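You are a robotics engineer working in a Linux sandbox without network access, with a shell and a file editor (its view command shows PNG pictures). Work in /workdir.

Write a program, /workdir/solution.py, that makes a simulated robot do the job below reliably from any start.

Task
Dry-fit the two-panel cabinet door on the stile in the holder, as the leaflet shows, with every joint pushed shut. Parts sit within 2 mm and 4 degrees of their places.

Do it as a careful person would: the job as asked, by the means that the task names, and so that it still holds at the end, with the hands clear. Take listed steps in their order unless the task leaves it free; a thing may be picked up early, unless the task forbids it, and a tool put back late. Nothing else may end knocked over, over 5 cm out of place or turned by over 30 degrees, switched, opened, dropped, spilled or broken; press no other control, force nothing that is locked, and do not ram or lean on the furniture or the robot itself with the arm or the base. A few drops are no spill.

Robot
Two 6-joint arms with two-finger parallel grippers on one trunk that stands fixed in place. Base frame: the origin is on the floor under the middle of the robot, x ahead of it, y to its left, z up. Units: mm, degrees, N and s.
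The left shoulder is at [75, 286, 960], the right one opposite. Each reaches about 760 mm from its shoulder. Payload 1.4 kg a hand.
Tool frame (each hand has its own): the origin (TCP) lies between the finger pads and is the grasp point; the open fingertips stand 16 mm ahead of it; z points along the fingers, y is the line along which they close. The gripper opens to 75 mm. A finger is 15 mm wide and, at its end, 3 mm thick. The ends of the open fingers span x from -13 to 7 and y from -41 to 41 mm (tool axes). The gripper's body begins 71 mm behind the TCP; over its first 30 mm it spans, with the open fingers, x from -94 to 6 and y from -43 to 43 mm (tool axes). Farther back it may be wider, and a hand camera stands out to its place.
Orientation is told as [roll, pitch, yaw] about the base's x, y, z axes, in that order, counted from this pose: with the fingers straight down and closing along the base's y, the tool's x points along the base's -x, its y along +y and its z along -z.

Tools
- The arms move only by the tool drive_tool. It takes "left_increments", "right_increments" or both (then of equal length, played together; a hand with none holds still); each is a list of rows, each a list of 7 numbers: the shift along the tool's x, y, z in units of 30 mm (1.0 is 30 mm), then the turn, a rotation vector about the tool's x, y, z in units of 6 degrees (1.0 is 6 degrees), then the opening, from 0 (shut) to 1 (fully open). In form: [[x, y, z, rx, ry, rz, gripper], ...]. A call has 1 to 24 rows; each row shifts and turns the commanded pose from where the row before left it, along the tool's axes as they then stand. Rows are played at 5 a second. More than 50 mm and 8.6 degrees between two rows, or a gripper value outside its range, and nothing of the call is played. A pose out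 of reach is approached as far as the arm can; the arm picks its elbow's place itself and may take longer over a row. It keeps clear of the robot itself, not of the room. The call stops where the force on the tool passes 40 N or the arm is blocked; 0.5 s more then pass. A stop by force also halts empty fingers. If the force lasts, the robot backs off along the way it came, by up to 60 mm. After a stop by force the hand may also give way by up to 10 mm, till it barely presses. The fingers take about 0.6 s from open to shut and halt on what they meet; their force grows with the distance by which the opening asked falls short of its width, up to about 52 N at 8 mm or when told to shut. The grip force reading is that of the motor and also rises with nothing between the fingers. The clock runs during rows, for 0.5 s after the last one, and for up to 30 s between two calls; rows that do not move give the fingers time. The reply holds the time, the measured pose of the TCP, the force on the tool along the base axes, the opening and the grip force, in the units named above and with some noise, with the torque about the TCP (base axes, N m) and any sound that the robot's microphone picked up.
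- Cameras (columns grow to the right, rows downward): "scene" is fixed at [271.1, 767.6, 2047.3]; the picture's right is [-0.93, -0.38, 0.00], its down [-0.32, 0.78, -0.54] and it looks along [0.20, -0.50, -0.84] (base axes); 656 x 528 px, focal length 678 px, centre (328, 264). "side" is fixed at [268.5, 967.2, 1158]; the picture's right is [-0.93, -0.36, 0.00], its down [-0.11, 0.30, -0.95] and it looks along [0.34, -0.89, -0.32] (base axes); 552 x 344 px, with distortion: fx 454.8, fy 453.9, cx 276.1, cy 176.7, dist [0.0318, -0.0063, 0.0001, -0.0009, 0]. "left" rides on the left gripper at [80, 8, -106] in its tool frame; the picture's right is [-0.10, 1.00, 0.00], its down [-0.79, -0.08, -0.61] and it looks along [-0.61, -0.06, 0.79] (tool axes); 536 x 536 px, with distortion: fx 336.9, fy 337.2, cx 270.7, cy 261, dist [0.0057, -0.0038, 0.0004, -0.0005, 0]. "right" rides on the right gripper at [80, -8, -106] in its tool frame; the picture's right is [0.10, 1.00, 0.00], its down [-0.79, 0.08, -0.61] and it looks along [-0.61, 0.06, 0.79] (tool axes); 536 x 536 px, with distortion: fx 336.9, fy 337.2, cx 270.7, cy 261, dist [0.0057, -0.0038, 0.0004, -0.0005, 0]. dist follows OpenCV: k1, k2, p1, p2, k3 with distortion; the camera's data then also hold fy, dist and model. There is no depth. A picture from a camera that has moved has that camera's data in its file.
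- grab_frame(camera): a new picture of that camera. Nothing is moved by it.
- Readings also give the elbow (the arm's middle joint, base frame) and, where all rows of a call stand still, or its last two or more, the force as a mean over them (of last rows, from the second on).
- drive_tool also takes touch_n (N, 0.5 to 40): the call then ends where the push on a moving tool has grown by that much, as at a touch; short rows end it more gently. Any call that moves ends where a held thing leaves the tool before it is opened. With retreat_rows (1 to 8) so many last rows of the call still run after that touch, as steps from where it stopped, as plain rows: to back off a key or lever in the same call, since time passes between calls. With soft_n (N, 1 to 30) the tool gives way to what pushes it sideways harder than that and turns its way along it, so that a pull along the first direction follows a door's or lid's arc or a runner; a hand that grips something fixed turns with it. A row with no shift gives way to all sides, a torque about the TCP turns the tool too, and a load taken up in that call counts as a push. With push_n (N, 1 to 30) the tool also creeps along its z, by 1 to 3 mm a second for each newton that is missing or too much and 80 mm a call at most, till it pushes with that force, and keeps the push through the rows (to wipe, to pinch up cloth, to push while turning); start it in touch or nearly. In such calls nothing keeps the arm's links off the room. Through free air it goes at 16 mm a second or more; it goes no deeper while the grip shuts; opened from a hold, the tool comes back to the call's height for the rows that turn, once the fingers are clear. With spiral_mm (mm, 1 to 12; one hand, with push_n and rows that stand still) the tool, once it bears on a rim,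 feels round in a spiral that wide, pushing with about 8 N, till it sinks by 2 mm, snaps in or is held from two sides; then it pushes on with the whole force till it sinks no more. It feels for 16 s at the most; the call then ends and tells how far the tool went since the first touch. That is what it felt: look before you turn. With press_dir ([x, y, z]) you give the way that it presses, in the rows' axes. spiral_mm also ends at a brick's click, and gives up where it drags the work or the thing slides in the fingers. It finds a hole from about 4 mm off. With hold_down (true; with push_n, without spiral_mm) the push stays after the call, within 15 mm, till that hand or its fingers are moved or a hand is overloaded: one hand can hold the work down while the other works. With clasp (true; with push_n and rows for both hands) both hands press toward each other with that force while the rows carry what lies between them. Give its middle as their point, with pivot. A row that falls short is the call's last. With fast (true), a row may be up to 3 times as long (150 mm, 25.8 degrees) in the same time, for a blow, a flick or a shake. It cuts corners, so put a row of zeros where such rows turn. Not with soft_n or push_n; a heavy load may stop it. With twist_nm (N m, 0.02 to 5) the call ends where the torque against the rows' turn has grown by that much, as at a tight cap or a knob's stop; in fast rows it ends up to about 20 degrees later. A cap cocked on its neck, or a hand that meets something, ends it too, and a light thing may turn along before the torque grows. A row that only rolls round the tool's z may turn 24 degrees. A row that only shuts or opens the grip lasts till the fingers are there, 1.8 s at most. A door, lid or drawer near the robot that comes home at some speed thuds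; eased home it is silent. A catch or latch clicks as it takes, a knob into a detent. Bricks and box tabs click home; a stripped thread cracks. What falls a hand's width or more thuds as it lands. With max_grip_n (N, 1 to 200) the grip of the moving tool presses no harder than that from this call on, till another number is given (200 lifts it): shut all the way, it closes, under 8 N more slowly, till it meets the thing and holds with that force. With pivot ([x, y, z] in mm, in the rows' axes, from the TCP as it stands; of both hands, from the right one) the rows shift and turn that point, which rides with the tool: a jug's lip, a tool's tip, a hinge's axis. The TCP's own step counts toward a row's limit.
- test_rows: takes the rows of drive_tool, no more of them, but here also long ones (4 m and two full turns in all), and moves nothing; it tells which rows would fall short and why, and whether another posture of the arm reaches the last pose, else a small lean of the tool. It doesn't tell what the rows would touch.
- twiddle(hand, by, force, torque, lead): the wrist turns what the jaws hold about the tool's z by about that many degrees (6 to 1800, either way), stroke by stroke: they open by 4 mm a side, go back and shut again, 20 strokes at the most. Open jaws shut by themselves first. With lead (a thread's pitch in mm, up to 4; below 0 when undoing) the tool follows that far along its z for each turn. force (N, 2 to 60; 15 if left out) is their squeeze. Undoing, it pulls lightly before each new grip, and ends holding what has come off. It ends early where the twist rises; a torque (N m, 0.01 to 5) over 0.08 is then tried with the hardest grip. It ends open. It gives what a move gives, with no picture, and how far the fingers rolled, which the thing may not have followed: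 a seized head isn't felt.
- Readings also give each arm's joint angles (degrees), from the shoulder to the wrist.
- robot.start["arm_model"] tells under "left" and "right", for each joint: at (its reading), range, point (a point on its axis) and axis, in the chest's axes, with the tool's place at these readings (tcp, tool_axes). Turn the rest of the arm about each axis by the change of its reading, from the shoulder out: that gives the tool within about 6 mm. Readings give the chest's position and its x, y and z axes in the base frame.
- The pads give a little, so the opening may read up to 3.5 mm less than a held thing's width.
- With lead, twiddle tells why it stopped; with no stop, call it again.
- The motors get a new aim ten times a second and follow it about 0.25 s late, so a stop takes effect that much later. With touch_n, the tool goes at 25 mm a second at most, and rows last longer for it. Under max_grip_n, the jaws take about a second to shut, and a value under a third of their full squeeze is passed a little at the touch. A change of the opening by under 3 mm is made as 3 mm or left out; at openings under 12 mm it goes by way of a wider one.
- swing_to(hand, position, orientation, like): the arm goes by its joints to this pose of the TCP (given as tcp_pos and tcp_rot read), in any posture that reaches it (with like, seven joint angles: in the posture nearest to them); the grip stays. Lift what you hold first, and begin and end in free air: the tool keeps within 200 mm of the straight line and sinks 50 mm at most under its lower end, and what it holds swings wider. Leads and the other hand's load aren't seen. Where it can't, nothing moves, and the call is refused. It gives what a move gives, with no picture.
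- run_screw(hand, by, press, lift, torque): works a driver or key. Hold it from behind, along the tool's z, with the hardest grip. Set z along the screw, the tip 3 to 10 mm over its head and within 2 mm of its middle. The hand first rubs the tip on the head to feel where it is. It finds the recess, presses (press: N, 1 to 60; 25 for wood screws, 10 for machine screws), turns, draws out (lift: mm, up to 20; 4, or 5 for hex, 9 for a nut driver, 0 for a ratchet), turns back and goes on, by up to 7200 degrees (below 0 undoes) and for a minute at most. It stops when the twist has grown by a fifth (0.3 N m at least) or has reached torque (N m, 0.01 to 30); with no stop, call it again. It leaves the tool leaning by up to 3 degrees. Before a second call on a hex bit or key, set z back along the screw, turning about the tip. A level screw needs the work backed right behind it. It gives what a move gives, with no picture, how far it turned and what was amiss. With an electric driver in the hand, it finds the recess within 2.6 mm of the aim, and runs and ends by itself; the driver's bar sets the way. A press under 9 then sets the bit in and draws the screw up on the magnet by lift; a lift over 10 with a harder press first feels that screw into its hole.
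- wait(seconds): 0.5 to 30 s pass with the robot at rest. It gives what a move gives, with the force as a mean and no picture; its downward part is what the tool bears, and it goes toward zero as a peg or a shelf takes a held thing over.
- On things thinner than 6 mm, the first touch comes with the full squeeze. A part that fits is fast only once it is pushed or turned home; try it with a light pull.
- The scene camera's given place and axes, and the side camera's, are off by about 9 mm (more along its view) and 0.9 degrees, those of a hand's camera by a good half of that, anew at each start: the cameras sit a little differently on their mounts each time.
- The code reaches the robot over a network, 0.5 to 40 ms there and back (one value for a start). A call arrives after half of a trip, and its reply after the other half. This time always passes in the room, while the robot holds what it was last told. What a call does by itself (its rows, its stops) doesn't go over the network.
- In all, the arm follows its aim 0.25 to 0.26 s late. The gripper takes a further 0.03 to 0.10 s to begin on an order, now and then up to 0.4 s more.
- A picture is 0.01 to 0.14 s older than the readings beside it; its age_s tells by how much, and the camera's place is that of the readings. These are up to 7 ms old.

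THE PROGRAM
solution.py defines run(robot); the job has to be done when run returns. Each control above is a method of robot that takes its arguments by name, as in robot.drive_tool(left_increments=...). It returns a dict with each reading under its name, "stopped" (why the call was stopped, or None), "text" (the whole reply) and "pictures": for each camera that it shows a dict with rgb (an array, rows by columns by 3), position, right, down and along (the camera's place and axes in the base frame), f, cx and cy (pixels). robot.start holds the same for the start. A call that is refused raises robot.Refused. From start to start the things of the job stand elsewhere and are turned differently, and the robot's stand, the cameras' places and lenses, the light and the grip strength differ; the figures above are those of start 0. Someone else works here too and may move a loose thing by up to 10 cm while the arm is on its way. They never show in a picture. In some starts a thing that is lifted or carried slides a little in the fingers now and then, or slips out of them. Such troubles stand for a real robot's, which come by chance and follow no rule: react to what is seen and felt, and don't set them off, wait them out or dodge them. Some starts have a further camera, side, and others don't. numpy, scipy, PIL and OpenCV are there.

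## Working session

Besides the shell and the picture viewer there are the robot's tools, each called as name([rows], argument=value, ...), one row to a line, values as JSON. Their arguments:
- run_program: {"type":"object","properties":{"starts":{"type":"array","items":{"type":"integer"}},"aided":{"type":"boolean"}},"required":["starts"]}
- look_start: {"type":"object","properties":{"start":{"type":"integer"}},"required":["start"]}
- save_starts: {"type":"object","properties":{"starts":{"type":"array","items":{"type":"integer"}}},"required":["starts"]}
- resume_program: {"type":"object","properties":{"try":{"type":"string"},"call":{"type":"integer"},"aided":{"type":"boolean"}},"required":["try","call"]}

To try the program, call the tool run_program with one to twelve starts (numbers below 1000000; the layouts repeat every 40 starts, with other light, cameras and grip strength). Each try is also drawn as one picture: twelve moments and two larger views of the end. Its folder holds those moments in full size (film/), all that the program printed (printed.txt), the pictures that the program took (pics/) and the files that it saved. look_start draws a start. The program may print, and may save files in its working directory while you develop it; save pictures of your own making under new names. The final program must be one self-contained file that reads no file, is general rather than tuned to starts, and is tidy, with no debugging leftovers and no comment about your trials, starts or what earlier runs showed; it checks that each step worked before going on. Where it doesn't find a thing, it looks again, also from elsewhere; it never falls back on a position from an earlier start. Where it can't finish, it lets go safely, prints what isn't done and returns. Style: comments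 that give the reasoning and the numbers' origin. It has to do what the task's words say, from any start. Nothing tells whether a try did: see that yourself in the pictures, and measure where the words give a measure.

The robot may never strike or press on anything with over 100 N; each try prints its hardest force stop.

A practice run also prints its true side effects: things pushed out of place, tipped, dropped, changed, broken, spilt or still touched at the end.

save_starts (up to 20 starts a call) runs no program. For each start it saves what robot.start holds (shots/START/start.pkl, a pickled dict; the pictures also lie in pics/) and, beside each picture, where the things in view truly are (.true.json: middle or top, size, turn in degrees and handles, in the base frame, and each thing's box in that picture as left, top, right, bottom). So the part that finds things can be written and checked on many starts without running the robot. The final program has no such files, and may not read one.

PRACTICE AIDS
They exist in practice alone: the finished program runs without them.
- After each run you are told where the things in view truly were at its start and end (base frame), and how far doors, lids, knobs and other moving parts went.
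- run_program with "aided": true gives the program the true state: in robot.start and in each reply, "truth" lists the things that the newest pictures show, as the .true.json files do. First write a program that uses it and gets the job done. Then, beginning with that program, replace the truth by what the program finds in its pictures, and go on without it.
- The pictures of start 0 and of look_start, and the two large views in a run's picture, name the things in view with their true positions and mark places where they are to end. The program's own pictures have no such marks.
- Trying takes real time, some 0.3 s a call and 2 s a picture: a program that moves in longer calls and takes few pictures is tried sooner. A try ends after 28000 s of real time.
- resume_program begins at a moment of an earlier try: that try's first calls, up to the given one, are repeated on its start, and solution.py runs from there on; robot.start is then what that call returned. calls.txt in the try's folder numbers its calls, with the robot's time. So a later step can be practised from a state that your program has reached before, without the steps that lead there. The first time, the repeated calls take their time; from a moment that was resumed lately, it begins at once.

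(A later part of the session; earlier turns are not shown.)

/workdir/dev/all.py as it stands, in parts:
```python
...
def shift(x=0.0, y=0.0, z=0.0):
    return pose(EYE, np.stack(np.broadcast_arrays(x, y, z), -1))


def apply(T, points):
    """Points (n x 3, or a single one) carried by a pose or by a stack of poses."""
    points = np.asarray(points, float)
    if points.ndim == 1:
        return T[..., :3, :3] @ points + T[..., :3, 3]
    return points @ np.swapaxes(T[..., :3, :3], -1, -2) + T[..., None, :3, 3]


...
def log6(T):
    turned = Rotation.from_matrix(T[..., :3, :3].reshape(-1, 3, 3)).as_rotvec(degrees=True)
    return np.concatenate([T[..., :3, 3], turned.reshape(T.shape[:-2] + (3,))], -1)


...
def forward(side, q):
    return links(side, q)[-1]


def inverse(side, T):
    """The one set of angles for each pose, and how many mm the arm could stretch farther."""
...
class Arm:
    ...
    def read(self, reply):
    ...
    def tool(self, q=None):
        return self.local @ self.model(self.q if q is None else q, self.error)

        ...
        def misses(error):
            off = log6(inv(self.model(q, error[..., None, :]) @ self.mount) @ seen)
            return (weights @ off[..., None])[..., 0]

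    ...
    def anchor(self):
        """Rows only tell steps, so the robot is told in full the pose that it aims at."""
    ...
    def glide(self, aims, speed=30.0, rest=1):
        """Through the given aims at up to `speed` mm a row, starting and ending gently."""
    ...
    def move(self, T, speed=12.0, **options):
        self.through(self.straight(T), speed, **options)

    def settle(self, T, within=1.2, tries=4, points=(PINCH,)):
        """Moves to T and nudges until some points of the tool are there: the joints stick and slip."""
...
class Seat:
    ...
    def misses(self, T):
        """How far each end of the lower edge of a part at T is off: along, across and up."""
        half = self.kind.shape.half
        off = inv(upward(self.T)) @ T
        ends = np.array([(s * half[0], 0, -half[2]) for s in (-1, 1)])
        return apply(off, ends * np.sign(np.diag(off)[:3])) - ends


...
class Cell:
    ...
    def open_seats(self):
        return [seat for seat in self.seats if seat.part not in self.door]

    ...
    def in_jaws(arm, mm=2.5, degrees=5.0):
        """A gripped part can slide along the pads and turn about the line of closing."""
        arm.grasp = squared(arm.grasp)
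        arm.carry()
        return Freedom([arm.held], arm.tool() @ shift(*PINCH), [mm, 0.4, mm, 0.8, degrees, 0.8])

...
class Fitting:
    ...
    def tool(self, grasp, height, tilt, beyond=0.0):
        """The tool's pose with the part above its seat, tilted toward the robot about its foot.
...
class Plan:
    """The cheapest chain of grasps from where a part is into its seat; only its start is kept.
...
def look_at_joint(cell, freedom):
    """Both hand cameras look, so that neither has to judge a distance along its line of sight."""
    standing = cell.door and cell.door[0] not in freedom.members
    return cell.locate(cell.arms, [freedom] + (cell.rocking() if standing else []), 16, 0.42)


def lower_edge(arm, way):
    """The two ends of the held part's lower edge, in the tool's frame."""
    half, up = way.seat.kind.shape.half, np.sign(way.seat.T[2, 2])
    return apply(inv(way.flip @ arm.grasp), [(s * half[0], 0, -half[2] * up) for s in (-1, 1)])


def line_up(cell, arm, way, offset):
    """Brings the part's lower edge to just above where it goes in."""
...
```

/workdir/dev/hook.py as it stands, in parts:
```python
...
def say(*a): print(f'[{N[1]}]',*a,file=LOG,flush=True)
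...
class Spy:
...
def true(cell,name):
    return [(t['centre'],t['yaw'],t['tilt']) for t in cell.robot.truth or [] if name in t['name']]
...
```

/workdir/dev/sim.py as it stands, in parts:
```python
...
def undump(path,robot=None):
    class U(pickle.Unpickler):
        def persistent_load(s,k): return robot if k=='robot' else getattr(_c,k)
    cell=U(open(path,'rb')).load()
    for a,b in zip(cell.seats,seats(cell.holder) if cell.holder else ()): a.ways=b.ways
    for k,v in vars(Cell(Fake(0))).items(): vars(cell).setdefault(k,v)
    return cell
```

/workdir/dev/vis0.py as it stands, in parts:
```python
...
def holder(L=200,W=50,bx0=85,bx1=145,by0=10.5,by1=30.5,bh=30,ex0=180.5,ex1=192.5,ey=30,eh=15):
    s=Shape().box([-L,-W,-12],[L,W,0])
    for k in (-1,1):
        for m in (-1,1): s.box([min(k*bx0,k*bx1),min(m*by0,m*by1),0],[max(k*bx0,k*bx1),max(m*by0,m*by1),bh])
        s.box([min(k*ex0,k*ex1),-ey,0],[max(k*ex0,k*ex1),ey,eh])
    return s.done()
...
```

```bash
cd /workdir; W=170 ./trc 69 | awk -F'[][]' '$2>=560 && $2<=625' | cut -c1-170; python3 - <<'E'
import json,numpy as np,sys
sys.path.insert(0,'dev')
from sim import *
np.set_printoptions(precision=2,linewidth=200)
for l in open('runs/036_start69/lag.txt'):
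    r=json.loads(l)
    if r[0]=='left' and 560<=r[1]<=625:
        goal,travel,aim,q,load=map(np.array,r[3:])
        print(r[1],r[2][0],'q',q.round(0),'moved',travel,'lag',aim-q,'miss mm',(forward(1,q)-forward(1,goal))[:3,3].round(1))
E
```

```text
[560] look L135 ['left'] True sup 0.83/89 | panel 0.84/74 [0.2 0.2 0.2 0.1 -1. 0.2] cam 0.2/0.1 0.6s
[560] plan 0.3 left [-37.2 -0.2 57. -0.3 91. -0.1] 0.0 (0, 50)
[564] look L136 ['left', 'right'] True sup 0.82/453 | panel 0.94/160 [0.1 0.2 -0.1 0.2 0.2 0.1] | stile 0.75/292 [0. -0. -0. -0. 0. 0.] | rail 0.00/0 [0. 0. 0. 0. 0. 0.] 
[564] line 7 [-1.4 2.7 6.7 -0.5 2.7 6.3]
[571] look L137 ['left', 'right'] True sup 0.81/457 | panel 0.94/166 [0.2 0.3 -0.1 0.2 -0.1 0.1] | stile 0.74/291 [0. 0. 0. -0. 0. 0.] | rail 0.00/0 [0. 0. 0. 0. 0. 0.] |
[571] line 4 [-2.2 0.4 -1.3 -2.7 0.4 -1.7]
[578] look L138 ['left', 'right'] True sup 0.82/458 | panel 0.95/163 [-0.3 0.2 0.3 0.2 0.1 0.1] | stile 0.75/294 [-0. 0. 0. -0. -0. 0.] | rail 0.00/0 [0. 0. 0. 0. 0. 0.] 
[578] line 4 [0.5 -1.1 0.3 0.8 -1.1 0.4]
[583] look L139 ['left', 'right'] True sup 0.82/459 | panel 0.93/165 [-0.4 0.2 0.4 0.1 -0. 0.1] | stile 0.75/293 [-0. 0. -0. -0.1 -0. 0.] | rail 0.00/0 [0. 0. 0. 0. 0. 0.
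[583] line 4 [-1.1 -1.4 0.6 -1.3 -1.4 0.8]
[586] look L140 ['left', 'right'] True sup 0.82/459 | panel 0.95/166 [-0.4 0.1 0.4 0.1 -0.1 0.1] | stile 0.75/293 [-0.1 0. 0. -0. -0. 0.] | rail 0.00/0 [0. 0. 0. 0. 0. 0.
[586] line 4 [-0.1 -1.5 0.5 -0.3 -1.5 0.7]
[592] look L141 ['left', 'right'] True sup 0.81/456 | panel 0.95/165 [-0.1 0.1 -0.1 0.1 0.1 0.1] | stile 0.74/290 [0.1 -0. -0. -0. 0. 0.] | rail 0.00/0 [0. 0. 0. 0. 0. 0.
[592] entered [2.5 3.9 139.6 2.5 3.7 141.1] [-3.3 1.8 -0.2] [-0.8 -0.6]
[595] look L142 ['left', 'right'] True sup 0.83/459 | panel 0.94/164 [-0. 0.1 0.3 0.1 -0. 0.1] | stile 0.76/294 [-0. 0. 0. -0. -0. 0.] | rail 0.00/0 [0. 0. 0. 0. 0. 0.] |
[595] line 7 [5.6 -3.5 1.9 5.7 -3.5 3.7]
[601] look L143 ['left', 'right'] True sup 0.82/459 | panel 0.94/165 [-0. 0.1 0. 0.1 0.1 0.1] | stile 0.76/293 [-0. 0. 0. -0.1 -0. 0.] | rail 0.00/0 [0. 0. 0. 0. 0. 0.] |
[601] line 4 [-0.2 -0.3 2.9 -0.5 -0.3 2.8]
[606] look L144 ['left', 'right'] True sup 0.82/458 | panel 0.95/166 [0.2 0.2 -0.6 0.1 -0.2 0.] | stile 0.75/291 [0.2 0. -0. -0.1 0.1 0.] | rail 0.00/0 [0. 0. 0. 0. 0. 0.
[606] entered [2.6 2.2 139.4 2.5 3.7 141.8] [2.3 -1.5 1.8] [-2.5 -1.]
[609] look L145 ['left', 'right'] True sup 0.82/460 | panel 0.95/166 [0.3 0.2 0. 0.1 0.2 0.] | stile 0.76/294 [-0. 0. 0. -0. -0. 0.] | rail 0.00/0 [0. 0. 0. 0. 0. 0.] | r
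[609] line 7 [5.8 -2. -1. 4. -2. 0.1]
[615] look L146 ['left', 'right'] True sup 0.83/459 | panel 0.95/164 [0.3 0.2 -0.7 0.2 0.1 0.1] | stile 0.76/294 [0.1 -0. -0. -0. 0. 0.] | rail 0.00/0 [0. 0. 0. 0. 0. 0.]
[615] line 4 [1.2 1.4 3.6 2.1 1.4 3.3]
[619] look L147 ['left', 'right'] True sup 0.83/459 | panel 0.96/165 [-0.3 0.2 0.5 0.1 0.1 0.1] | stile 0.76/294 [0.1 -0. -0. -0. 0. 0.] | rail 0.00/0 [0. 0. 0. 0. 0. 0.]
[619] line 4 [0. -0.4 1. 0. -0.4 1.]
[624] look L148 ['left', 'right'] True sup 0.82/462 | panel 0.95/168 [-0.4 0.1 0.6 0.1 -0.1 0.] | stile 0.75/294 [-0. 0. 0. -0. -0. 0.] | rail 0.00/0 [0. 0. 0. 0. 0. 0.] 
[624] entered [2.7 7.1 139.4 2.7 7.4 140.5] [-3.3 1.2 -0.1] [-0.6 -0.2]
562 m q [ 27.  49.  58. -16.  28.  -1.] moved [  2.33  65.75 -93.49   7.04 -13.97  51.78] lag [ 0.15 -0.1  -0.52 -0.58 -0.58  0.05] miss mm [ 1.6  1.3 -2.7]
565 m q [ 26.  50.  57. -16.  28.  -1.] moved [ 0.07  1.25 -0.47 -1.23 -0.33  0.55] lag [ 0.07 -0.02  0.04 -1.84 -0.64  0.72] miss mm [ 1.5  1.  -0.2]
566 n q [ 26.  51.  57. -17.  27.  -1.] moved [ 0.02  0.39 -0.14 -1.13 -0.59  0.58] lag [ 0.13 -0.42  0.39 -1.33 -0.23  0.57] miss mm [ 0.8  0.  -0.4]
567 n q [ 27.  51.  57. -17.  27.  -1.] moved [ 0.09 -0.01  0.16  0.4   0.19 -0.17] lag [ 0.11 -0.73  0.58 -1.51 -0.11  0.76] miss mm [ 0.4 -0.5 -2.5]
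568 n q [ 27.  51.  58. -18.  27.  -0.] moved [-0.01 -0.07  0.47 -0.92  0.08  0.79] lag [ 0.12 -0.98  0.34 -0.68 -0.04  0.1 ] miss mm [ 0.2 -0.4 -2.6]
569 n q [ 27.  51.  57. -17.  27.  -1.] moved [ 0.01  0.08 -0.4   1.24 -0.09 -0.37] lag [ 0.12 -1.32  0.59 -1.29  0.14 -0.  ] miss mm [-0.2 -0.3 -3.9]
572 m q [ 27.  51.  57. -17.  28.  -2.] moved [ 0.03 -0.34  0.58 -0.75  0.26 -0.42] lag [ 0.03 -0.62  0.51 -1.47 -0.25  0.36] miss mm [ 2.1  0.1 -0.3]
573 n q [ 26.  51.  58. -18.  28.  -1.] moved [-0.07 -0.05  0.54 -0.5  -0.27  0.43] lag [ 0.14 -0.81  0.4  -1.25 -0.15  0.25] miss mm [ 1.2  0.8 -2.3]
574 n q [ 27.  50.  58. -18.  28.  -1.] moved [ 0.13 -0.08  0.1   0.02  0.03  0.  ] lag [ 0.11 -0.93  0.3  -1.15 -0.13  0.22] miss mm [ 0.1 -0.2 -2.2]
575 n q [ 27.  51.  58. -17.  28.  -1.] moved [-0.01  0.07 -0.21  0.45 -0.11 -0.04] lag [ 0.12 -1.14  0.45 -1.53 -0.    0.24] miss mm [-0.1 -0.1 -2.6]
576 n q [ 27.  50.  58. -18.  28.  -1.] moved [ 0.02 -0.19  0.26 -0.98  0.11  0.31] lag [ 0.11 -1.15  0.3  -0.82 -0.01 -0.06] miss mm [-0.  -0.3  0.2]
579 m q [ 26.  50.  58. -18.  27.  -1.] moved [-0.09 -0.09  0.18  0.05 -0.24 -0.04] lag [-0.01 -0.47  0.27 -1.19 -0.35  0.39] miss mm [ 0.8  0.2 -0.5]
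580 n q [ 26.  50.  58. -18.  27.  -1.] moved [ 0.01 -0.08  0.14 -0.06  0.11 -0.  ] lag [ 0.02 -0.56  0.4  -1.34 -0.38  0.58] miss mm [ 0.8  0.2 -0.5]
581 n q [ 26.  51.  58. -18.  27.  -0.] moved [ 0.    0.2  -0.3  -0.39 -0.1   0.89] lag [ 0.05 -0.86  0.84 -1.1  -0.29 -0.12] miss mm [ 0.7 -0.3  0.5]
584 m q [ 26.  51.  58. -18.  27.  -1.] moved [-0.1  -0.07  0.11  0.24 -0.02 -0.47] lag [-0.07 -0.48  0.31 -0.9  -0.18 -0.03] miss mm [ 0.3 -0.4  0.3]
587 m q [ 26.  51.  58. -18.  27.  -1.] moved [-0.11 -0.15  0.26  0.12 -0.05 -0.2 ] lag [-0.07 -0.33 -0.03 -0.61 -0.32 -0.1 ] miss mm [ 0.2 -0.   0.4]
596 m q [ 26.  51.  56. -17.  26.  -0.] moved [-0.08 -0.23 -0.26  2.55 -0.17 -0.1 ] lag [-0.06 -0.56  0.44 -1.39 -0.1   0.09] miss mm [-0.3 -0.4  0.7]
597 n q [ 26.  51.  56. -17.  27.  -0.] moved [ 0.04 -0.09  0.13 -0.04  0.14 -0.01] lag [-0.11 -0.66  0.84 -1.85  0.    0.12] miss mm [-0.4 -0.6  0.8]
598 n q [ 26.  51.  57. -17.  27.  -1.] moved [-0.02 -0.02  0.58 -0.33  0.18 -0.51] lag [-0.12 -0.74  0.67 -1.98 -0.05  0.65] miss mm [ 0.3 -0.2 -2.2]
599 n q [ 26.  51.  57. -18.  27.  -0.] moved [-0.04  0.04 -0.19 -0.52 -0.14  0.86] lag [-0.1  -0.88  0.84 -1.64  0.08  0.19] miss mm [ 0.1 -0.2  0.1]
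610 m q [ 26.  52.  56. -17.  27.  -0.] moved [ 0.14 -1.41  1.72  0.88  0.99  0.14] lag [ 0.09 -1.45  1.08 -1.58  0.22  0.28] miss mm [ 2.  -0.8 -6. ]
611 n q [ 26.  51.  57. -18.  27.  -0.] moved [-0.04 -1.21  1.49 -1.45  0.26  0.32] lag [ 0.16 -1.13  0.5  -0.73  0.12 -0.06] miss mm [0.4 0.7 0.2]
612 n q [ 26.  51.  57. -18.  27.  -0.] moved [ 0.07 -0.12  0.19  0.6   0.07 -0.23] lag [ 0.15 -0.93 -0.02 -0.77 -0.01 -0.07] miss mm [-0.5  0.5 -1.5]
613 n q [ 26.  51.  57. -17.  27.  -1.] moved [ 0.08 -0.04 -0.39  0.41  0.08 -0.55] lag [ 0.07 -0.7  -0.12 -1.07 -0.21  0.41] miss mm [-0.4 -0.2  0.6]
616 m q [ 26.  51.  57. -18.  27.  -0.] moved [ 0.09  0.32  0.41 -1.03 -0.3   0.44] lag [ 0.18 -0.35  0.72 -1.55 -0.19  0.16] miss mm [1.4 0.9 1.1]
617 n q [ 26.  51.  57. -18.  27.  -0.] moved [ 0.14 -0.06  0.25 -0.16  0.04 -0.03] lag [ 0.17 -0.5   1.03 -1.7  -0.09  0.07] miss mm [ 0.3 -0.2  0.4]
```

```bash
cd /workdir; W=400 ./trc 69 | grep 'L140\|L141\|L147'; ./mo 69 147 148 -s 0.9
```

```text
[586] look L140 ['left', 'right'] True sup 0.82/459 | panel 0.95/166 [-0.4 0.1 0.4 0.1 -0.1 0.1] | stile 0.75/293 [-0.1 0. 0. -0. -0. 0.] | rail 0.00/0 [0. 0. 0. 0. 0. 0.] | rail 0.78/119 [-0.1 -0. 0. -0.1 0. 0.1] | rail 0.74/174 [0. 0. 0. -0. 0. 0.6] | rail 0.75/293 [0. 0. 0. -0.4 0. 0.] cam 0.5/0.1 1.5s
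[592] look L141 ['left', 'right'] True sup 0.81/456 | panel 0.95/165 [-0.1 0.1 -0.1 0.1 0.1 0.1] | stile 0.74/290 [0.1 -0. -0. -0. 0. 0.] | rail 0.00/0 [0. 0. 0. 0. 0. 0.] | rail 0.77/116 [0.1 -0. 0. -0.2 0. 0.3] | rail 0.72/174 [-0.1 0. 0. 0. 0. 0.7] | rail 0.74/290 [0. 0. 0. -0.6 0. 0.] cam 0.5/0.1 1.3s
[619] look L147 ['left', 'right'] True sup 0.83/459 | panel 0.96/165 [-0.3 0.2 0.5 0.1 0.1 0.1] | stile 0.76/294 [0.1 -0. -0. -0. 0. 0.] | rail 0.00/0 [0. 0. 0. 0. 0. 0.] | rail 0.78/119 [0.3 -0. 0. -0.2 0. 0.3] | rail 0.74/175 [-0.2 0. 0. 0.1 0. 0.6] | rail 0.76/294 [0. 0. 0. -0.3 0. 0.] cam 0.3/0.0 1.9s
```

View /workdir/dev/m.png

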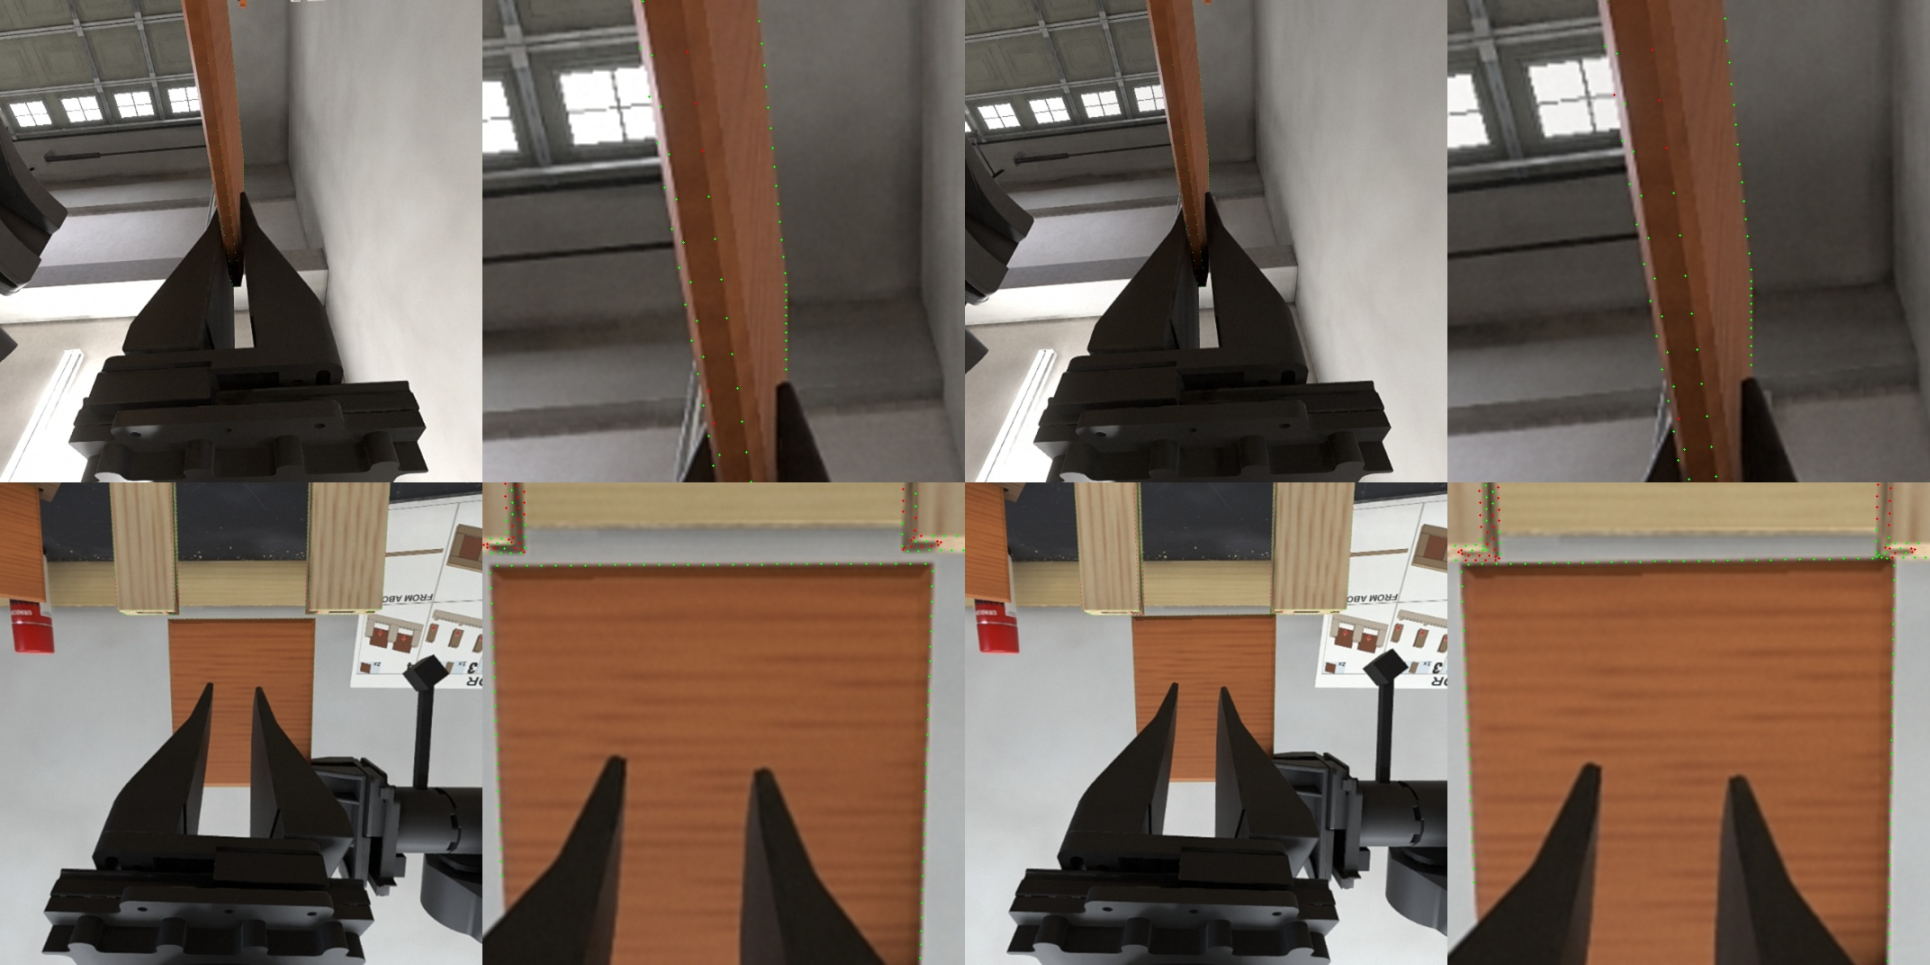

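```bash
cd /workdir; cat > dev/t28.py <<'E'
import glob,re,json,numpy as np,sys
np.set_printoptions(precision=0,suppress=True)
for d in sorted(glob.glob('/workdir/runs/0[2-9]*')):
    if d.split('/')[-1]<(sys.argv[1] if len(sys.argv)>1 else '0'): continue
    try: L=open(d+'/trace.txt').read().split('\n'); G=[json.loads(l) for l in open(d+'/lag.txt')]
    except Exception: continue
    seat='';plan='';out=None
    def flush():
        if out and out['n']:
            print(d.split('/')[-1],out['seat'][:5],out['plan'],out['n'],'q',out['q'],'lines',out['lines'])
    for l in L:
        l=re.sub(' +',' ',l).replace('[ ','[')
        m=re.match(r'\[(\d+)\] (.*)',l)
        if not m: continue
        c,t=int(m[1]),m[2]
        if t.startswith('====='): seat=t[6:]
        if t.startswith('plan') and t.endswith(')'):
            flush(); out=dict(seat=seat,plan=t[5:],n='',q=None,lines=0) if 'panel' in seat else None
            if out: out['plan']=re.sub(r'\.\d','',out['plan'][4:]).replace(' 0 (',' (')
        if out and t.startswith('line'): out['lines']+=1
        if out and t.startswith('entered'):
            v=np.array(re.findall(r'\[(.*?)\]',t)[0].split(),float)
            out['n']+='Y' if max(v[2],v[5])<135.5 else '-'
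            g=[r for r in G if r[0]==out['plan'].split()[0] and r[1]<c]
            out['q']=np.array(g[-1][6])
    flush()
E
python3 dev/t28.py
```

```text
029_start12 right right [36 -0 1 -145 0 105] (3, 80) Y q [  4.  52.  39.  78.  20. -82.] lines 5
029_start12 left  right [59 -0 60 146 -0 -103] (3, 100) Y q [ 20.  56.  23.  59.  28. -47.] lines 10
029_start12 left  right [59. -0. 60 147 0 -102] (6, 80) -Y-Y-- q [ 20.  46.  44.  44.  29. -46.] lines 24
029_start12 left  right [60. 0. 60 -146 -0 104] (6, 100) Y----- q [ 20.  46.  43.  45.  28. -47.] lines 23
029_start12 left  left [35. 0 -68 89 0 -156] (6, 50) YY-Y q [ 3. 50. 42. 81. 30. 97.] lines 12
029_start12 left  left [36 0. -70 89 -0 -156] (6, 50) Y--Y-- q [ 3. 51. 39. 83. 30. 96.] lines 18
029_start12 left  left [36 0. -69 -90. 0 155] (6, 50) -Y---- q [ 3. 52. 39. 83. 29. 96.] lines 21
029_start20 right left [37 -0 -61 -0 -82. -0] (0, 20) Y q [ 26.  49.  51.   5.  28. -10.] lines 3
029_start22 right left [37 0 58 135 0 -118] (0, 20) YY q [34. 47. 56. -0. 36. -9.] lines 5
029_start22 left  left [37 0 63 -146 -0 103] (0, 20) ------ q [ 19.  35.  60.  44.  29. -44.] lines 30
029_start22 left  left [35 0. 63 -146 -0 104. ] (0, 20) YY---Y q [ 19.  36.  58.  44.  27. -44.] lines 19
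029_start3 right right [-36 0 67 155 -0 -90] (3, 50) YY q [  7.  29.  65.  62.  21. -70.] lines 7
029_start3 left  right [37 0 61 147 0 -103. ] (0, 100) Y q [ 18.  32.  63.  42.  27. -45.] lines 2
029_start7 left  right [37 -0 57 126 -0. -128] (0, 50) Y q [ 22.  58.  44. -15.  20.  -4.] lines 5
029_start7 right right [33 0 -13. -147 0 102] (14, 133) Y q [  9.  42.  60.  39.  22. -70.] lines 4
029_start9 left  right [37 0. 61 134 0. -119] (0, 20) -Y q [ 25.  52.  44.  15.  27. -19.] lines 6
029_start9 right right [35 -0 2 -145 0 105] (0, 80) Y q [ 10.  50.  44.  62.  22. -65.] lines 3
032_start42 right left [-61 0 -57 -136 -0 -117] (0, 50) ---Y q [ 29.  49.  60. -22.  29.  -1.] lines 11
032_start42 left  right [34 0. 7 -0. -130 0. ] (6, 100) YYYY-YYYY- q [ 6. 49. 48. 70. 31. 98.] lines 19
032_start44 left  right [62 0 2 147 -0 -103] (14, 133) Y q [ 31.  47.  57.  18.  39. -41.] lines 2
032_start44 right right [37 0 4 147 0 -103. ] (3, 80) --Y q [ 15.  43.  59.  40.  26. -52.] lines 9
032_start59 left  right [60 -0. 57 -126 0 128] (6, 50) YYYY---- q [ 21.  58.  47. -16.  21.   1.] lines 17
032_start59 left  right [60 -0 58 -126 0 128. ] (6, 20) YY----- q [ 20.  58.  51. -28.  21.   8.] lines 18
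032_start59 left  right [60 -0 58 -123 0 130] (3, 50) -YY-YYYY q [ 20.  61.  45. -27.  21.  13.] lines 12
032_start59 right right [59 0 2 147. -0 -103] (18, 133) Y q [  7.  45.  57.  47.  24. -70.] lines 3
032_start69 right left [-37 -0 58. -0 90 0. ] (0, 50) Y q [ 26.  51.  57. -17.  28.   0.] lines 2
032_start69 left  right [59 0. 34 -146 -0 104] (6, 133) Y q [ 15.  41.  55.  46.  26. -49.] lines 5
035_start42 left  left [-22 -0. 64 0 125 -0] (14, 133) Y q [ 25.  34.  52.  50.  47. -55.] lines 2
036_start41 right left [37 -0. 57 -128 0 125] (0, 50) Y q [ 20.  58.  36.   4.  19. -12.] lines 2
036_start41 left  right [-32 -0 73 -0 118 0] (23, 133) Y q [ 26.  35.  57.  35.  45. -53.] lines 5
036_start44 left  right [58 0 4 146 -0 -103] (14, 133) Y q [ 31.  45.  60.  15.  40. -40.] lines 3
036_start44 right right [36 0 2 147 0 -103] (0, 80) Y q [ 15.  47.  52.  46.  25. -52.] lines 5
036_start50 left  right [61. -0 58 127 -0 -127] (10, 133) ------ q [ 26.  55.  51. -23.  23.  -6.] lines 27
036_start50 left  right [58 -0 61 -127. 0 127] (10, 133) Y q [ 26.  52.  55. -25.  24.  -7.] lines 3
036_start50 right right [59. -0. 6. 146 0 -104. ] (14, 133) ------ q [ 12.  40.  64.  30.  24. -60.] lines 27
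036_start50 right right [59 -0. 7 -147 0. 102] (14, 133) ------ q [ 12.  41.  62.  32.  24. -61.] lines 20
036_start50 right right [58 -0 7 -147 -0. 102] (10, 133) --Y q [ 12.  45.  55.  34.  26. -50.] lines 13
036_start69 right left [-37 -0 57. -0 91. -0] (0, 50) ------ q [ 26.  51.  57. -18.  27.   0.] lines 19
036_start69 right left [-37 -0 54. -0 90 0. ] (0, 50) ------ q [ 26.  51.  57. -18.  27.  -0.] lines 20
036_start69 right left [-37 -0 54. -0 90 0. ] (0, 50) Y q [ 27.  51.  58. -19.  27.  -0.] lines 4
036_start69 left  right [60 0 35 146 -0. -105] (6, 133) Y q [ 15.  41.  56.  46.  26. -50.] lines 3
036_start72 right right [38 0. 67 0 120 0] (23, 133) Y q [  3.  29.  65.  58.  30. -81.] lines 3
036_start72 left  right [-55 -0. 70 0 129 -0] (23, 133) Y q [ 15.  32.  58.  55.  45. -68.] lines 4
```

```bash
cd /workdir; ls runs/036_start69/*.pkl runs/036_start50/*.pkl | xargs -n1 basename | tr '\n' ' '; grep -n ' 68[6-9]\b\|^68[6-9]' runs/036_start69/calls.txt | head; cat > dev/ex4.py <<'E'
from hook import *
import hook
def begin(robot,path):
    robot=Spy(robot); cell=undump(path,robot)
    for a in cell.arms: a.read(robot.start); a.anchor()
    return cell
def exp(robot,path):
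    cell=begin(robot,path); arm=cell.left if cell.left.held else cell.right
    seat=cell.open_seats()[0]; part=arm.held; arm.failures=0; cell.setbacks=0
    arm.move(shift(z=25)@arm.tool())
    plan=Plan(cell,part,seat); way=plan.way
    ends=lower_edge(arm,way)
    def off(h): return (apply(arm.tool(),ends)-apply(way.tool(arm.grasp,seat.entry+h,way.tilt),ends))
    def rep(tag,h): say(tag,h,off(h).mean(0),'twist',(off(h)[0]-off(h)[1])[[0,2]],'lag',(arm.aim-arm.q)*10)
    for rnd in range(3):
        arm.move(way.tool(arm.grasp,seat.entry+34,way.tilt))
        arm.settle(way.tool(arm.grasp,seat.entry+24,way.tilt),0.8,points=ends); rep('settled',24)
        arm.move(way.tool(arm.grasp,seat.entry+19,way.tilt),speed=3); rep('  one shot',19)
        arm.move(way.tool(arm.grasp,seat.entry+12,way.tilt),speed=3); rep('  one shot',12)
    for rnd in range(2):
        arm.move(way.tool(arm.grasp,seat.entry+34,way.tilt))
        arm.settle(way.tool(arm.grasp,seat.entry+24,way.tilt),0.8,points=ends); rep('settled',24)
        for h in range(22,9,-2):
            arm.glide([inverse(arm.side,shift(z=-2)@forward(arm.side,arm.aim))[0]]); rep('  relative',h)
    for rnd in range(2):
        arm.move(way.tool(arm.grasp,seat.entry+44,way.tilt))
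        arm.move(way.tool(arm.grasp,seat.entry+32,way.tilt)); rep('start',32)
        for h in range(30,9,-2):
            o=off(h+2).mean(0)
            arm.glide([inverse(arm.side,shift(-.6*o[0],-.6*o[1],-2)@forward(arm.side,arm.aim))[0]]); rep('  feedback',h)
E
cat > solution.py <<'E'
import os; os.environ['OMP_NUM_THREADS']='1'
import sys; sys.path.insert(0,'/workdir/dev')
import ex4
def run(robot): ex4.exp(robot,'/workdir/runs/036_start69/setback0688.pkl')
E
```

```text
scene.pkl setback0771.pkl setback0777.pkl setback1032.pkl setback1178.pkl setback1279.pkl setback1348.pkl setback1410.pkl setback1417.pkl setback1422.pkl setback1425.pkl setback1429.pkl setback1432.pkl state0066.pkl state0134.pkl state0201.pkl state0288.pkl state0340.pkl state0386.pkl state0449.pkl state0512.pkl state0775.pkl state0779.pkl state0811.pkl state1038.pkl state1184.pkl state1285.pkl state1352.pkl state1413.pkl state1421.pkl state1424.pkl state1428.pkl state1431.pkl scene.pkl setback0108.pkl setback0142.pkl setback0158.pkl setback0688.pkl setback0830.pkl state0058.pkl state0116.pkl state0149.pkl state0164.pkl state0189.pkl state0249.pkl state0290.pkl state0331.pkl state0380.pkl state0426.pkl state0499.pkl state0692.pkl state0833.pkl state0871.pkl state0916.pkl state0984.pkl state1023.pkl state1065.pkl state1140.pkl 386:386 686.5 s drive_tool
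686:686 1115.6 s grab_frame
687:687 1115.6 s grab_frame
688:688 1117.2 s drive_tool
689:689 1118.2 s drive_tool
```

resume_program(try="036_start69", call=688, aided=true)

```text
start 69: the program ran to its end; ended at 1196 s after 73 calls; force stops 0; side effects: dr panel0 is still touched; picture: runs/037_start69/film.png
truly, at the start (base frame, mm): door stile middle [392.0, -88.0, 750.0], turned -83.0 degrees; narrow rail middle [459.0, 191.0, 750.0], turned -74.0 degrees; wide rail middle [379.0, 280.0, 750.0], turned -85.0 degrees; narrow rail middle [558.0, 379.0, 750.0], turned -94.0 degrees; beech tenon middle [377.0, -372.0, 765.0], turned -104.0 degrees; beech tenon middle [361.0, -435.0, 765.0], turned -104.0 degrees; beech tenon middle [426.0, -384.0, 765.0], turned -104.0 degrees; beech tenon middle [409.0, -448.0, 765.0], turned -104.0 degrees; beech tenon middle [474.0, -396.0, 765.0], turned -104.0 degrees; beech tenon middle [458.0, -460.0, 765.0], turned -104.0 degrees; door panel middle [583.0, -378.0, 818.0], turned -92.0 degrees; door panel middle [639.0, -379.0, 818.0], turned -92.0 degrees; door stile middle [611.0, 37.0, 762.0], turned 90.0 degrees; tenon block middle [417.0, -416.0, 749.0], turned -104.0 degrees
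truly, at the end (base frame, mm): door stile middle [392.0, -88.0, 750.0], turned -83.0 degrees; narrow rail middle [547.0, 99.0, 862.0], turned -90.0 degrees; wide rail middle [547.0, -61.0, 862.0], turned -90.0 degrees; narrow rail middle [547.0, -218.0, 862.0], turned 89.0 degrees; beech tenon middle [547.0, -60.0, 797.0], turned -91.0 degrees; beech tenon middle [547.0, 98.0, 796.0], turned 90.0 degrees; beech tenon middle [425.0, -384.0, 765.0], turned -104.0 degrees; beech tenon middle [547.0, -217.0, 797.0], turned -90.0 degrees; beech tenon middle [474.0, -396.0, 765.0], turned -104.0 degrees; beech tenon middle [457.0, -460.0, 765.0], turned -104.0 degrees; door panel middle [548.0, -142.0, 1010.0], turned -91.0 degrees; door panel middle [635.0, -428.0, 818.0], turned -133.0 degrees; door stile middle [547.0, -60.0, 774.0], turned 90.0 degrees; tenon block middle [417.0, -416.0, 749.0], turned -104.0 degrees; panel stand middle [612.0, -403.0, 753.0], turned -133.0 degrees
```

```bash
cd /workdir; ./trc 69
```

```text
[9] settled 24 [0.2 -0. 2.6] twist [-0.2 -0.2] lag [1.6 -0.6 -0.3 -6.6 1.2 -0.3]
[10] one shot 19 [-0.9 0.5 0.1] twist [-0.2 0.1] lag [0.1 0.6 -2.1 -12.7 -2.7 1.5]
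[11] one shot 12 [-0.5 0.3 1.] twist [-0.2 0.1] lag [0. 0.8 -0.4 -13.5 -2.8 2.2]
[17] settled 24 [1. -0.9 -0.7] twist [-0.4 -0.1] lag [-0.2 1.7 -10.2 0.5 -2.7 0.5]
[18] one shot 19 [0.3 0.2 1.2] twist [0.2 -0.5] lag [0.4 -1.8 -1.9 -4.3 -1.1 -0.3]
[19] one shot 12 [0.3 -0.8 3.5] twist [0.2 -0.5] lag [0.4 -0.5 3.1 -10.1 1.8 -0.3]
[22] settled 24 [0.2 -0.4 -0.7] twist [0.2 -0.1] lag [0.6 -5.4 3.7 -11.3 2.1 2.3]
[23] one shot 19 [0.1 0.2 -0.8] twist [0. -0.] lag [0.1 -3.2 -1.5 -10. 0.6 3.3]
[24] one shot 12 [-0.2 -0.5 0.7] twist [0. -0.6] lag [0.4 -0.2 -4.6 -1.8 -0.1 -1.7]
[30] settled 24 [0.2 -0.8 1.3] twist [0.2 -0.3] lag [0.3 -0.4 -1.8 1. 2.3 -5.9]
[31] relative 22 [0.6 -0.4 2.] twist [0.2 -0.3] lag [0.9 -1. 0.9 -0.9 2.9 -6.1]
[32] relative 20 [0.4 -0.2 2.] twist [0. -0.2] lag [0.7 -0.1 0. -2.3 1.7 -5.7]
[33] relative 18 [0.7 -0.3 -0.6] twist [0. -0.2] lag [0.6 -1.5 -3.4 2.5 1.7 -5.7]
[34] relative 16 [-0.4 0.1 -2.5] twist [0.2 0.] lag [0.6 -1.6 -5.8 2.6 2.7 -6.2]
[35] relative 14 [0.2 -0.7 -0.1] twist [0. -0.2] lag [-0. -0.3 -4.3 2.3 1. -5.7]
[36] relative 12 [0.4 -0.5 1.4] twist [0.4 -0.2] lag [0.5 -2.6 3.2 -3. 3.5 -5.7]
[37] relative 10 [0.7 -0.1 1.7] twist [0.2 -0.3] lag [0.9 -1.1 0.2 -0.2 2.9 -6.]
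[40] settled 24 [-0.4 -0.3 -0.5] twist [0.2 0.] lag [0.4 -8.5 5.4 -10. 2.1 0.4]
[41] relative 22 [-0.9 0.5 -1.7] twist [0.2 0.2] lag [0.9 -7.9 2.9 -10.1 2.6 0.3]
[42] relative 20 [-1.4 0.2 -2.1] twist [0. 0.3] lag [0.1 -6.9 0.8 -9.9 0.8 0.4]
[43] relative 18 [-1.6 0.1 -1.8] twist [0.2 0.3] lag [0.1 -7.7 2.8 -11.2 1.8 0.4]
[44] relative 16 [-1. -0.1 0.5] twist [0.2 0.1] lag [0.2 -7.6 6.6 -13. 1.9 0.4]
[45] relative 14 [-0.6 -0.1 1.4] twist [0. -0.1] lag [0.2 -5.7 3.7 -9.9 0.9 0.1]
[46] relative 12 [-0.6 0.1 1.7] twist [0.2 -0.1] lag [0.5 -6.6 6.2 -11.6 2.2 0.3]
[47] relative 10 [-0.2 -0.1 2.5] twist [0. -0.2] lag [0.4 -5.8 5.6 -10.3 1.1 -0.4]
[49] start 32 [-0.7 -0.1 0.6] twist [0.2 0.1] lag [0.2 -6.3 5.5 -15.8 2.1 0.2]
[50] feedback 30 [-0.2 0.1 3.] twist [0.2 0.] lag [0.4 -5.4 8.9 -19.1 2.3 0.3]
[51] feedback 28 [0.1 -0. 2.6] twist [0.2 -0.1] lag [0.3 -5. 6.5 -16.1 2.2 0.2]
[52] feedback 26 [0.4 -0.3 3.2] twist [0.2 -0.2] lag [0.3 -5.4 7.7 -15.2 2.2 -0.6]
[53] feedback 24 [0.3 -0. 3.1] twist [0. -0.2] lag [0.3 -4.7 6.2 -14.5 1.2 -0.6]
[54] feedback 22 [0.3 -0.3 2.3] twist [0. -0.2] lag [0.1 -5.8 6.3 -13.5 1. -0.6]
[55] feedback 20 [0.4 -0.1 2.6] twist [0. -0.2] lag [0.1 -6.7 8.7 -15. 1. -0.6]
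[56] feedback 18 [-0.7 0. -0.8] twist [0.2 0.1] lag [-0.2 -8.4 6. -14.2 1.7 0.1]
[57] feedback 16 [0.1 -0.1 1.5] twist [0. -0.2] lag [-0.3 -5.7 4.3 -11.6 0.7 -0.5]
[58] feedback 14 [-0. 0.1 2.3] twist [0. -0.2] lag [-0.2 -5.1 5.1 -13. 0.7 -0.5]
[59] feedback 12 [0. 0.1 3.] twist [0.2 -0.2] lag [0. -6. 8.3 -15.3 1.9 -0.5]
[60] feedback 10 [0.2 0. 3.1] twist [0. -0.2] lag [-0.1 -5.5 7.6 -15.1 0.8 -0.6]
[62] start 32 [0. -0.4 0.5] twist [0. -0.1] lag [-0.4 -5.2 3.1 -11.6 -0.7 0.2]
[63] feedback 30 [0.5 -0.4 1.4] twist [0.2 -0.2] lag [-0.2 -7.5 8.5 -13.3 0.5 -0.2]
[64] feedback 28 [-0.9 0.2 -0.7] twist [0.2 0.2] lag [-0.5 -7.5 6.7 -16.3 0.1 0.6]
[65] feedback 26 [0.1 0. 1.6] twist [0.2 -0.1] lag [-0.4 -5.9 7. -15.1 0.3 0.5]
[66] feedback 24 [0.2 -0.2 2.7] twist [0.2 -0.2] lag [-0.4 -5.6 8.1 -14.8 0.2 -0.2]
[67] feedback 22 [0.4 -0.2 2.5] twist [0.2 -0.2] lag [-0.4 -6.7 9.6 -15.2 0.2 -0.2]
[68] feedback 20 [-0.4 0.5 -0.8] twist [0. 0.1] lag [-0.5 -6.2 3.4 -13.2 -0.9 0.6]
[69] feedback 18 [-0. -0.2 1.2] twist [0.2 -0.2] lag [-0.5 -5.2 3.9 -11.1 0.1 -0.2]
[70] feedback 16 [0. 0.1 2.] twist [0. -0.2] lag [-0.5 -3.9 3.5 -11.9 -0.9 -0.2]
[71] feedback 14 [0.1 0.1 2.] twist [0.2 -0.2] lag [-0.3 -5.2 5.7 -12.9 0.3 -0.2]
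[72] feedback 12 [-0. 0.2 1.8] twist [0. -0.2] lag [-0.4 -3.7 2.6 -11.2 -0.7 -0.2]
[73] feedback 10 [-0.1 -0. 2.1] twist [0.2 -0.2] lag [-0.4 -4.7 5. -12.7 0.2 -0.2]
```

```bash
cd /workdir; cat >> dev/ex4.py <<'E'
def taps(robot,path,xs=(-3,-1.5,0,1.5,3),ys=(-3,-1.5,0,1.5,3)):
    cell=begin(robot,path); arm=cell.left if cell.left.held else cell.right
    seat=cell.open_seats()[0]; part=arm.held; arm.failures=0; cell.setbacks=0
    plan=Plan(cell,part,seat); way=plan.way
    line_up(cell,arm,way,np.zeros(3))
    say('est',log6(part.T),[log6(r.part.T) for r in seat.rails]); say(true(cell,'panel'),true(cell,'rail'))
    for x in xs:
        for y in ys:
            ends=lower_edge(arm,way); o=cell.holder.T[:3,:3]@(x,y,0)
            arm.settle(shift(*o)@way.tool(arm.grasp,seat.entry+5,way.tilt),0.8,points=ends,tries=2); a=seat.misses(part.T)
            arm.move(shift(*o)@way.tool(arm.grasp,seat.entry-7,way.tilt),speed=3); b=seat.misses(part.T)
            say('tap',x,y,'IN ' if b[:,2].max()<seat.entry-3 else '   ',a.ravel(),b.ravel())
            arm.move(shift(z=seat.entry+5-b[:,2].min())@arm.tool())
        look_at_joint(cell,cell.in_jaws(arm))
        say('est',log6(part.T),[log6(r.part.T) for r in seat.rails]); say(true(cell,'panel'),true(cell,'rail'))
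E
sed -i 's/ex4.exp/ex4.taps/' solution.py
```

```text
(no output)
```

resume_program(try="036_start69", call=688, aided=true)

```text
start 69: the program ran to its end; ended at 1275 s after 133 calls; force stops 0; side effects: dr panel0 is still touched; picture: runs/038_start69/film.png
truly, at the start (base frame, mm): door stile middle [392.0, -88.0, 750.0], turned -83.0 degrees; narrow rail middle [459.0, 191.0, 750.0], turned -74.0 degrees; wide rail middle [379.0, 280.0, 750.0], turned -85.0 degrees; narrow rail middle [558.0, 379.0, 750.0], turned -94.0 degrees; beech tenon middle [377.0, -372.0, 765.0], turned -104.0 degrees; beech tenon middle [361.0, -435.0, 765.0], turned -104.0 degrees; beech tenon middle [426.0, -384.0, 765.0], turned -104.0 degrees; beech tenon middle [409.0, -448.0, 765.0], turned -104.0 degrees; beech tenon middle [474.0, -396.0, 765.0], turned -104.0 degrees; beech tenon middle [458.0, -460.0, 765.0], turned -104.0 degrees; door panel middle [583.0, -378.0, 818.0], turned -92.0 degrees; door panel middle [639.0, -379.0, 818.0], turned -92.0 degrees; door stile middle [611.0, 37.0, 762.0], turned 90.0 degrees; tenon block middle [417.0, -416.0, 749.0], turned -104.0 degrees
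truly, at the end (base frame, mm): door stile middle [392.0, -88.0, 750.0], turned -83.0 degrees; narrow rail middle [547.0, 99.0, 862.0], turned -90.0 degrees; wide rail middle [547.0, -61.0, 862.0], turned -90.0 degrees; narrow rail middle [547.0, -218.0, 862.0], turned 90.0 degrees; beech tenon middle [425.0, -384.0, 765.0], turned -104.0 degrees; beech tenon middle [474.0, -396.0, 765.0], turned -104.0 degrees; beech tenon middle [457.0, -460.0, 765.0], turned -104.0 degrees; door panel middle [552.0, -146.0, 1004.0], turned -90.0 degrees; door panel middle [635.0, -428.0, 818.0], turned -133.0 degrees; door stile middle [547.0, -60.0, 774.0], turned 90.0 degrees; tenon block middle [417.0, -416.0, 749.0], turned -104.0 degrees; panel stand middle [612.0, -403.0, 753.0], turned -133.0 degrees
```

```bash
cd /workdir; W=330 ./trc 69 | grep -v look
```

```text
[4] line 7 [2.6 -0.7 -1.8 3. -0.6 -0.5]
[11] line 4 [0.8 -0.1 7.1 0.7 -0.1 7.6]
[15] line 4 [-0.4 0.5 0.3 -0.6 0.5 0.3]
[15] est [544.3 -134.5 1003.4 -0.4 0.4 -89.6] [array([542.4, -53.8, 862. , -0.6, 0.6, -88.8]), array([544.8, -210.8, 862. , 0.2, 0.2, 91.4])]
[15] [([548.0, -141.0, 1003.0], -90.0, 1), ([635.0, -428.0, 818.0], -133.0, 6), ([612.0, -403.0, 753.0], -133.0, 0)] [([547.0, 99.0, 862.0], -90.0, 180), ([547.0, -61.0, 862.0], -90.0, 180), ([547.0, -218.0, 862.0], 89.0, 180)]
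[18] tap -3 -3 [-3.2 -2.7 144.7 -3.2 -2.7 144.9] [-1.4 -0.2 139.7 -1.5 -0.2 141.1]
[23] tap -3 -1.5 [-2.9 -0.9 144.1 -2.9 -0.9 144.] [-2. 2.5 139.6 -2. 2.2 141.]
[26] tap -3 0 [-3.2 -0.4 143.9 -3.2 -0.3 144.1] [-0.8 2.5 139.6 -0.9 2.7 141.2]
[31] tap -3 1.5 [-3.4 0.9 142.9 -3.4 1. 142.9] [-0.4 5.2 139.7 -0.4 5. 141.6]
[36] tap -3 3 [-3.1 2.7 141.9 -3.1 3. 141.7] [-1. 6.5 139.8 -1. 6.4 141.2]
[39] est [548.1 -134.2 1000.3 0.3 -1.2 -89.5] [array([542.2, -53.6, 862. , -0.4, 0.4, -88.6]), array([544.8, -210.8, 862.1, 0.2, 0.2, 91.7])]
[39] [([551.0, -141.0, 1000.0], -91.0, 1), ([635.0, -428.0, 818.0], -133.0, 6), ([612.0, -403.0, 753.0], -133.0, 0)] [([547.0, 99.0, 862.0], -90.0, 180), ([547.0, -61.0, 862.0], -90.0, 180), ([547.0, -218.0, 862.0], 89.0, 180)]
[43] tap -1.5 -3 [-0.9 -3.1 147.6 -0.9 -3.5 148.] [0.3 0.9 138.7 0.3 0.4 140.6]
[46] tap -1.5 -1.5 [-1.4 -1.4 144.7 -1.4 -1.7 145.] [-0.6 0.6 138.4 -0.6 0.2 139.4]
[49] tap -1.5 0 [-1.6 -0.1 143.9 -1.6 -0.4 143.7] [-0.3 2.8 138.4 -0.3 2.4 139.2]
[54] tap -1.5 1.5 [-1. 0.8 143.3 -1. 1.1 143.4] [0.8 4.1 138.6 0.8 4.3 140.1]
[59] tap -1.5 3 [-1.9 2.7 143.7 -1.9 2.8 143.7] [0.1 4.9 138.5 0. 4.9 139.4]
[62] est [547.3 -133. 999.6 -0. 0.2 -89.4] [array([542. , -53.5, 862. , -0.2, 0.2, -88.6]), array([544.7, -210.8, 862. , 0.1, 0.1, 91.6])]
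[62] [([551.0, -140.0, 999.0], -90.0, 0), ([635.0, -428.0, 818.0], -133.0, 6), ([612.0, -403.0, 753.0], -133.0, 0)] [([547.0, 99.0, 862.0], -90.0, 180), ([547.0, -61.0, 862.0], -89.0, 180), ([547.0, -218.0, 862.0], 89.0, 180)]
[66] tap 0 -3 [-0.6 -4.1 142.9 -0.6 -4.2 142.6] [1. -1.6 137.6 1. -1.8 138.2]
[70] tap 0 -1.5 IN [0.2 -1.2 143.8 0.2 -1.3 143.9] [0.5 -1.3 133.6 0.5 -1.3 133.7]
[75] tap 0 0 [-0. 0.2 144.9 -0. -0.4 145.] [1.5 1.9 137.5 1.5 1.9 138.4]
[78] tap 0 1.5 [-0.5 1.3 143.7 -0.5 1.5 143.7] [1.7 2.7 137.3 1.7 2.5 138.2]
[82] tap 0 3 [-0.2 2.4 143.5 -0.2 2.4 143.1] [1.8 4.8 138.5 1.8 4.8 139.2]
[85] est [546.8 -136.3 1002.9 0.1 -0.4 -89.2] [array([541.9, -53.7, 862. , -0.2, 0.2, -88.8]), array([544.8, -210.8, 862. , 0.2, 0.2, 92.])]
[85] [([550.0, -144.0, 1003.0], -90.0, 0), ([635.0, -428.0, 818.0], -133.0, 6), ([612.0, -403.0, 753.0], -133.0, 0)] [([547.0, 99.0, 862.0], -90.0, 180), ([547.0, -61.0, 862.0], -90.0, 180), ([547.0, -218.0, 862.0], 90.0, 180)]
[88] tap 1.5 -3 [1.6 -2.9 142.7 1.6 -2.4 142.9] [3.6 -0.4 138.6 3.6 -0.9 140.]
[93] tap 1.5 -1.5 [0.9 -0.1 143.7 0.9 -0.1 143.6] [3.2 0.9 138. 3.2 0.7 138.6]
[97] tap 1.5 0 [1.5 -0.1 144.6 1.5 -0.1 144.8] [2.9 1.8 136.9 2.9 1.5 138.]
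[100] tap 1.5 1.5 [1.8 1.3 143.3 1.8 1. 143.5] [2.2 3.3 137.5 2.2 3. 138.2]
[105] tap 1.5 3 [1.2 3. 140.7 1.2 3.1 140.4] [3.3 5.8 138.7 3.3 5.8 139.6]
[108] est [548. -137.2 1001.9 0. -0.5 -89.1] [array([541.9, -53.7, 862. , -0.2, 0.2, -88.8]), array([544.8, -210.7, 862. , 0.2, 0.2, 92.])]
[108] [([552.0, -145.0, 1002.0], -90.0, 0), ([635.0, -428.0, 818.0], -133.0, 6), ([612.0, -403.0, 753.0], -133.0, 0)] [([547.0, 99.0, 862.0], -90.0, 180), ([547.0, -61.0, 862.0], -90.0, 180), ([547.0, -218.0, 862.0], 90.0, 180)]
[112] tap 3 -3 [2.9 -4.4 142.1 2.9 -3.9 141.6] [3.3 -2.1 138.1 3.3 -2.1 138.6]
[117] tap 3 -1.5 [4.6 -2. 142.3 4.6 -2.2 142.3] [4.2 1.5 137.4 4.2 1.7 138.5]
[122] tap 3 0 [3.3 -0.3 144.2 3.3 -0.1 144.2] [4. 2.8 137.5 4. 2.9 138.4]
[126] tap 3 1.5 [3.4 1. 143.5 3.4 1.2 143.5] [5.6 3.5 136.8 5.6 3.2 138.1]
[130] tap 3 3 [2.8 2.6 143.6 2.8 2.6 143.2] [4.5 5.5 138.2 4.5 5.5 139.1]
[133] est [547.8 -139.1 1004.3 0.3 -1.1 -89.2] [array([541.8, -53.9, 862. , -0.1, 0.1, -88.7]), array([544.6, -211. , 862. , 0.1, 0.1, 92.])]
[133] [([552.0, -146.0, 1004.0], -90.0, 1), ([635.0, -428.0, 818.0], -133.0, 6), ([612.0, -403.0, 753.0], -133.0, 0)] [([547.0, 99.0, 862.0], -90.0, 180), ([547.0, -61.0, 862.0], -90.0, 180), ([547.0, -218.0, 862.0], 90.0, 180)]
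```

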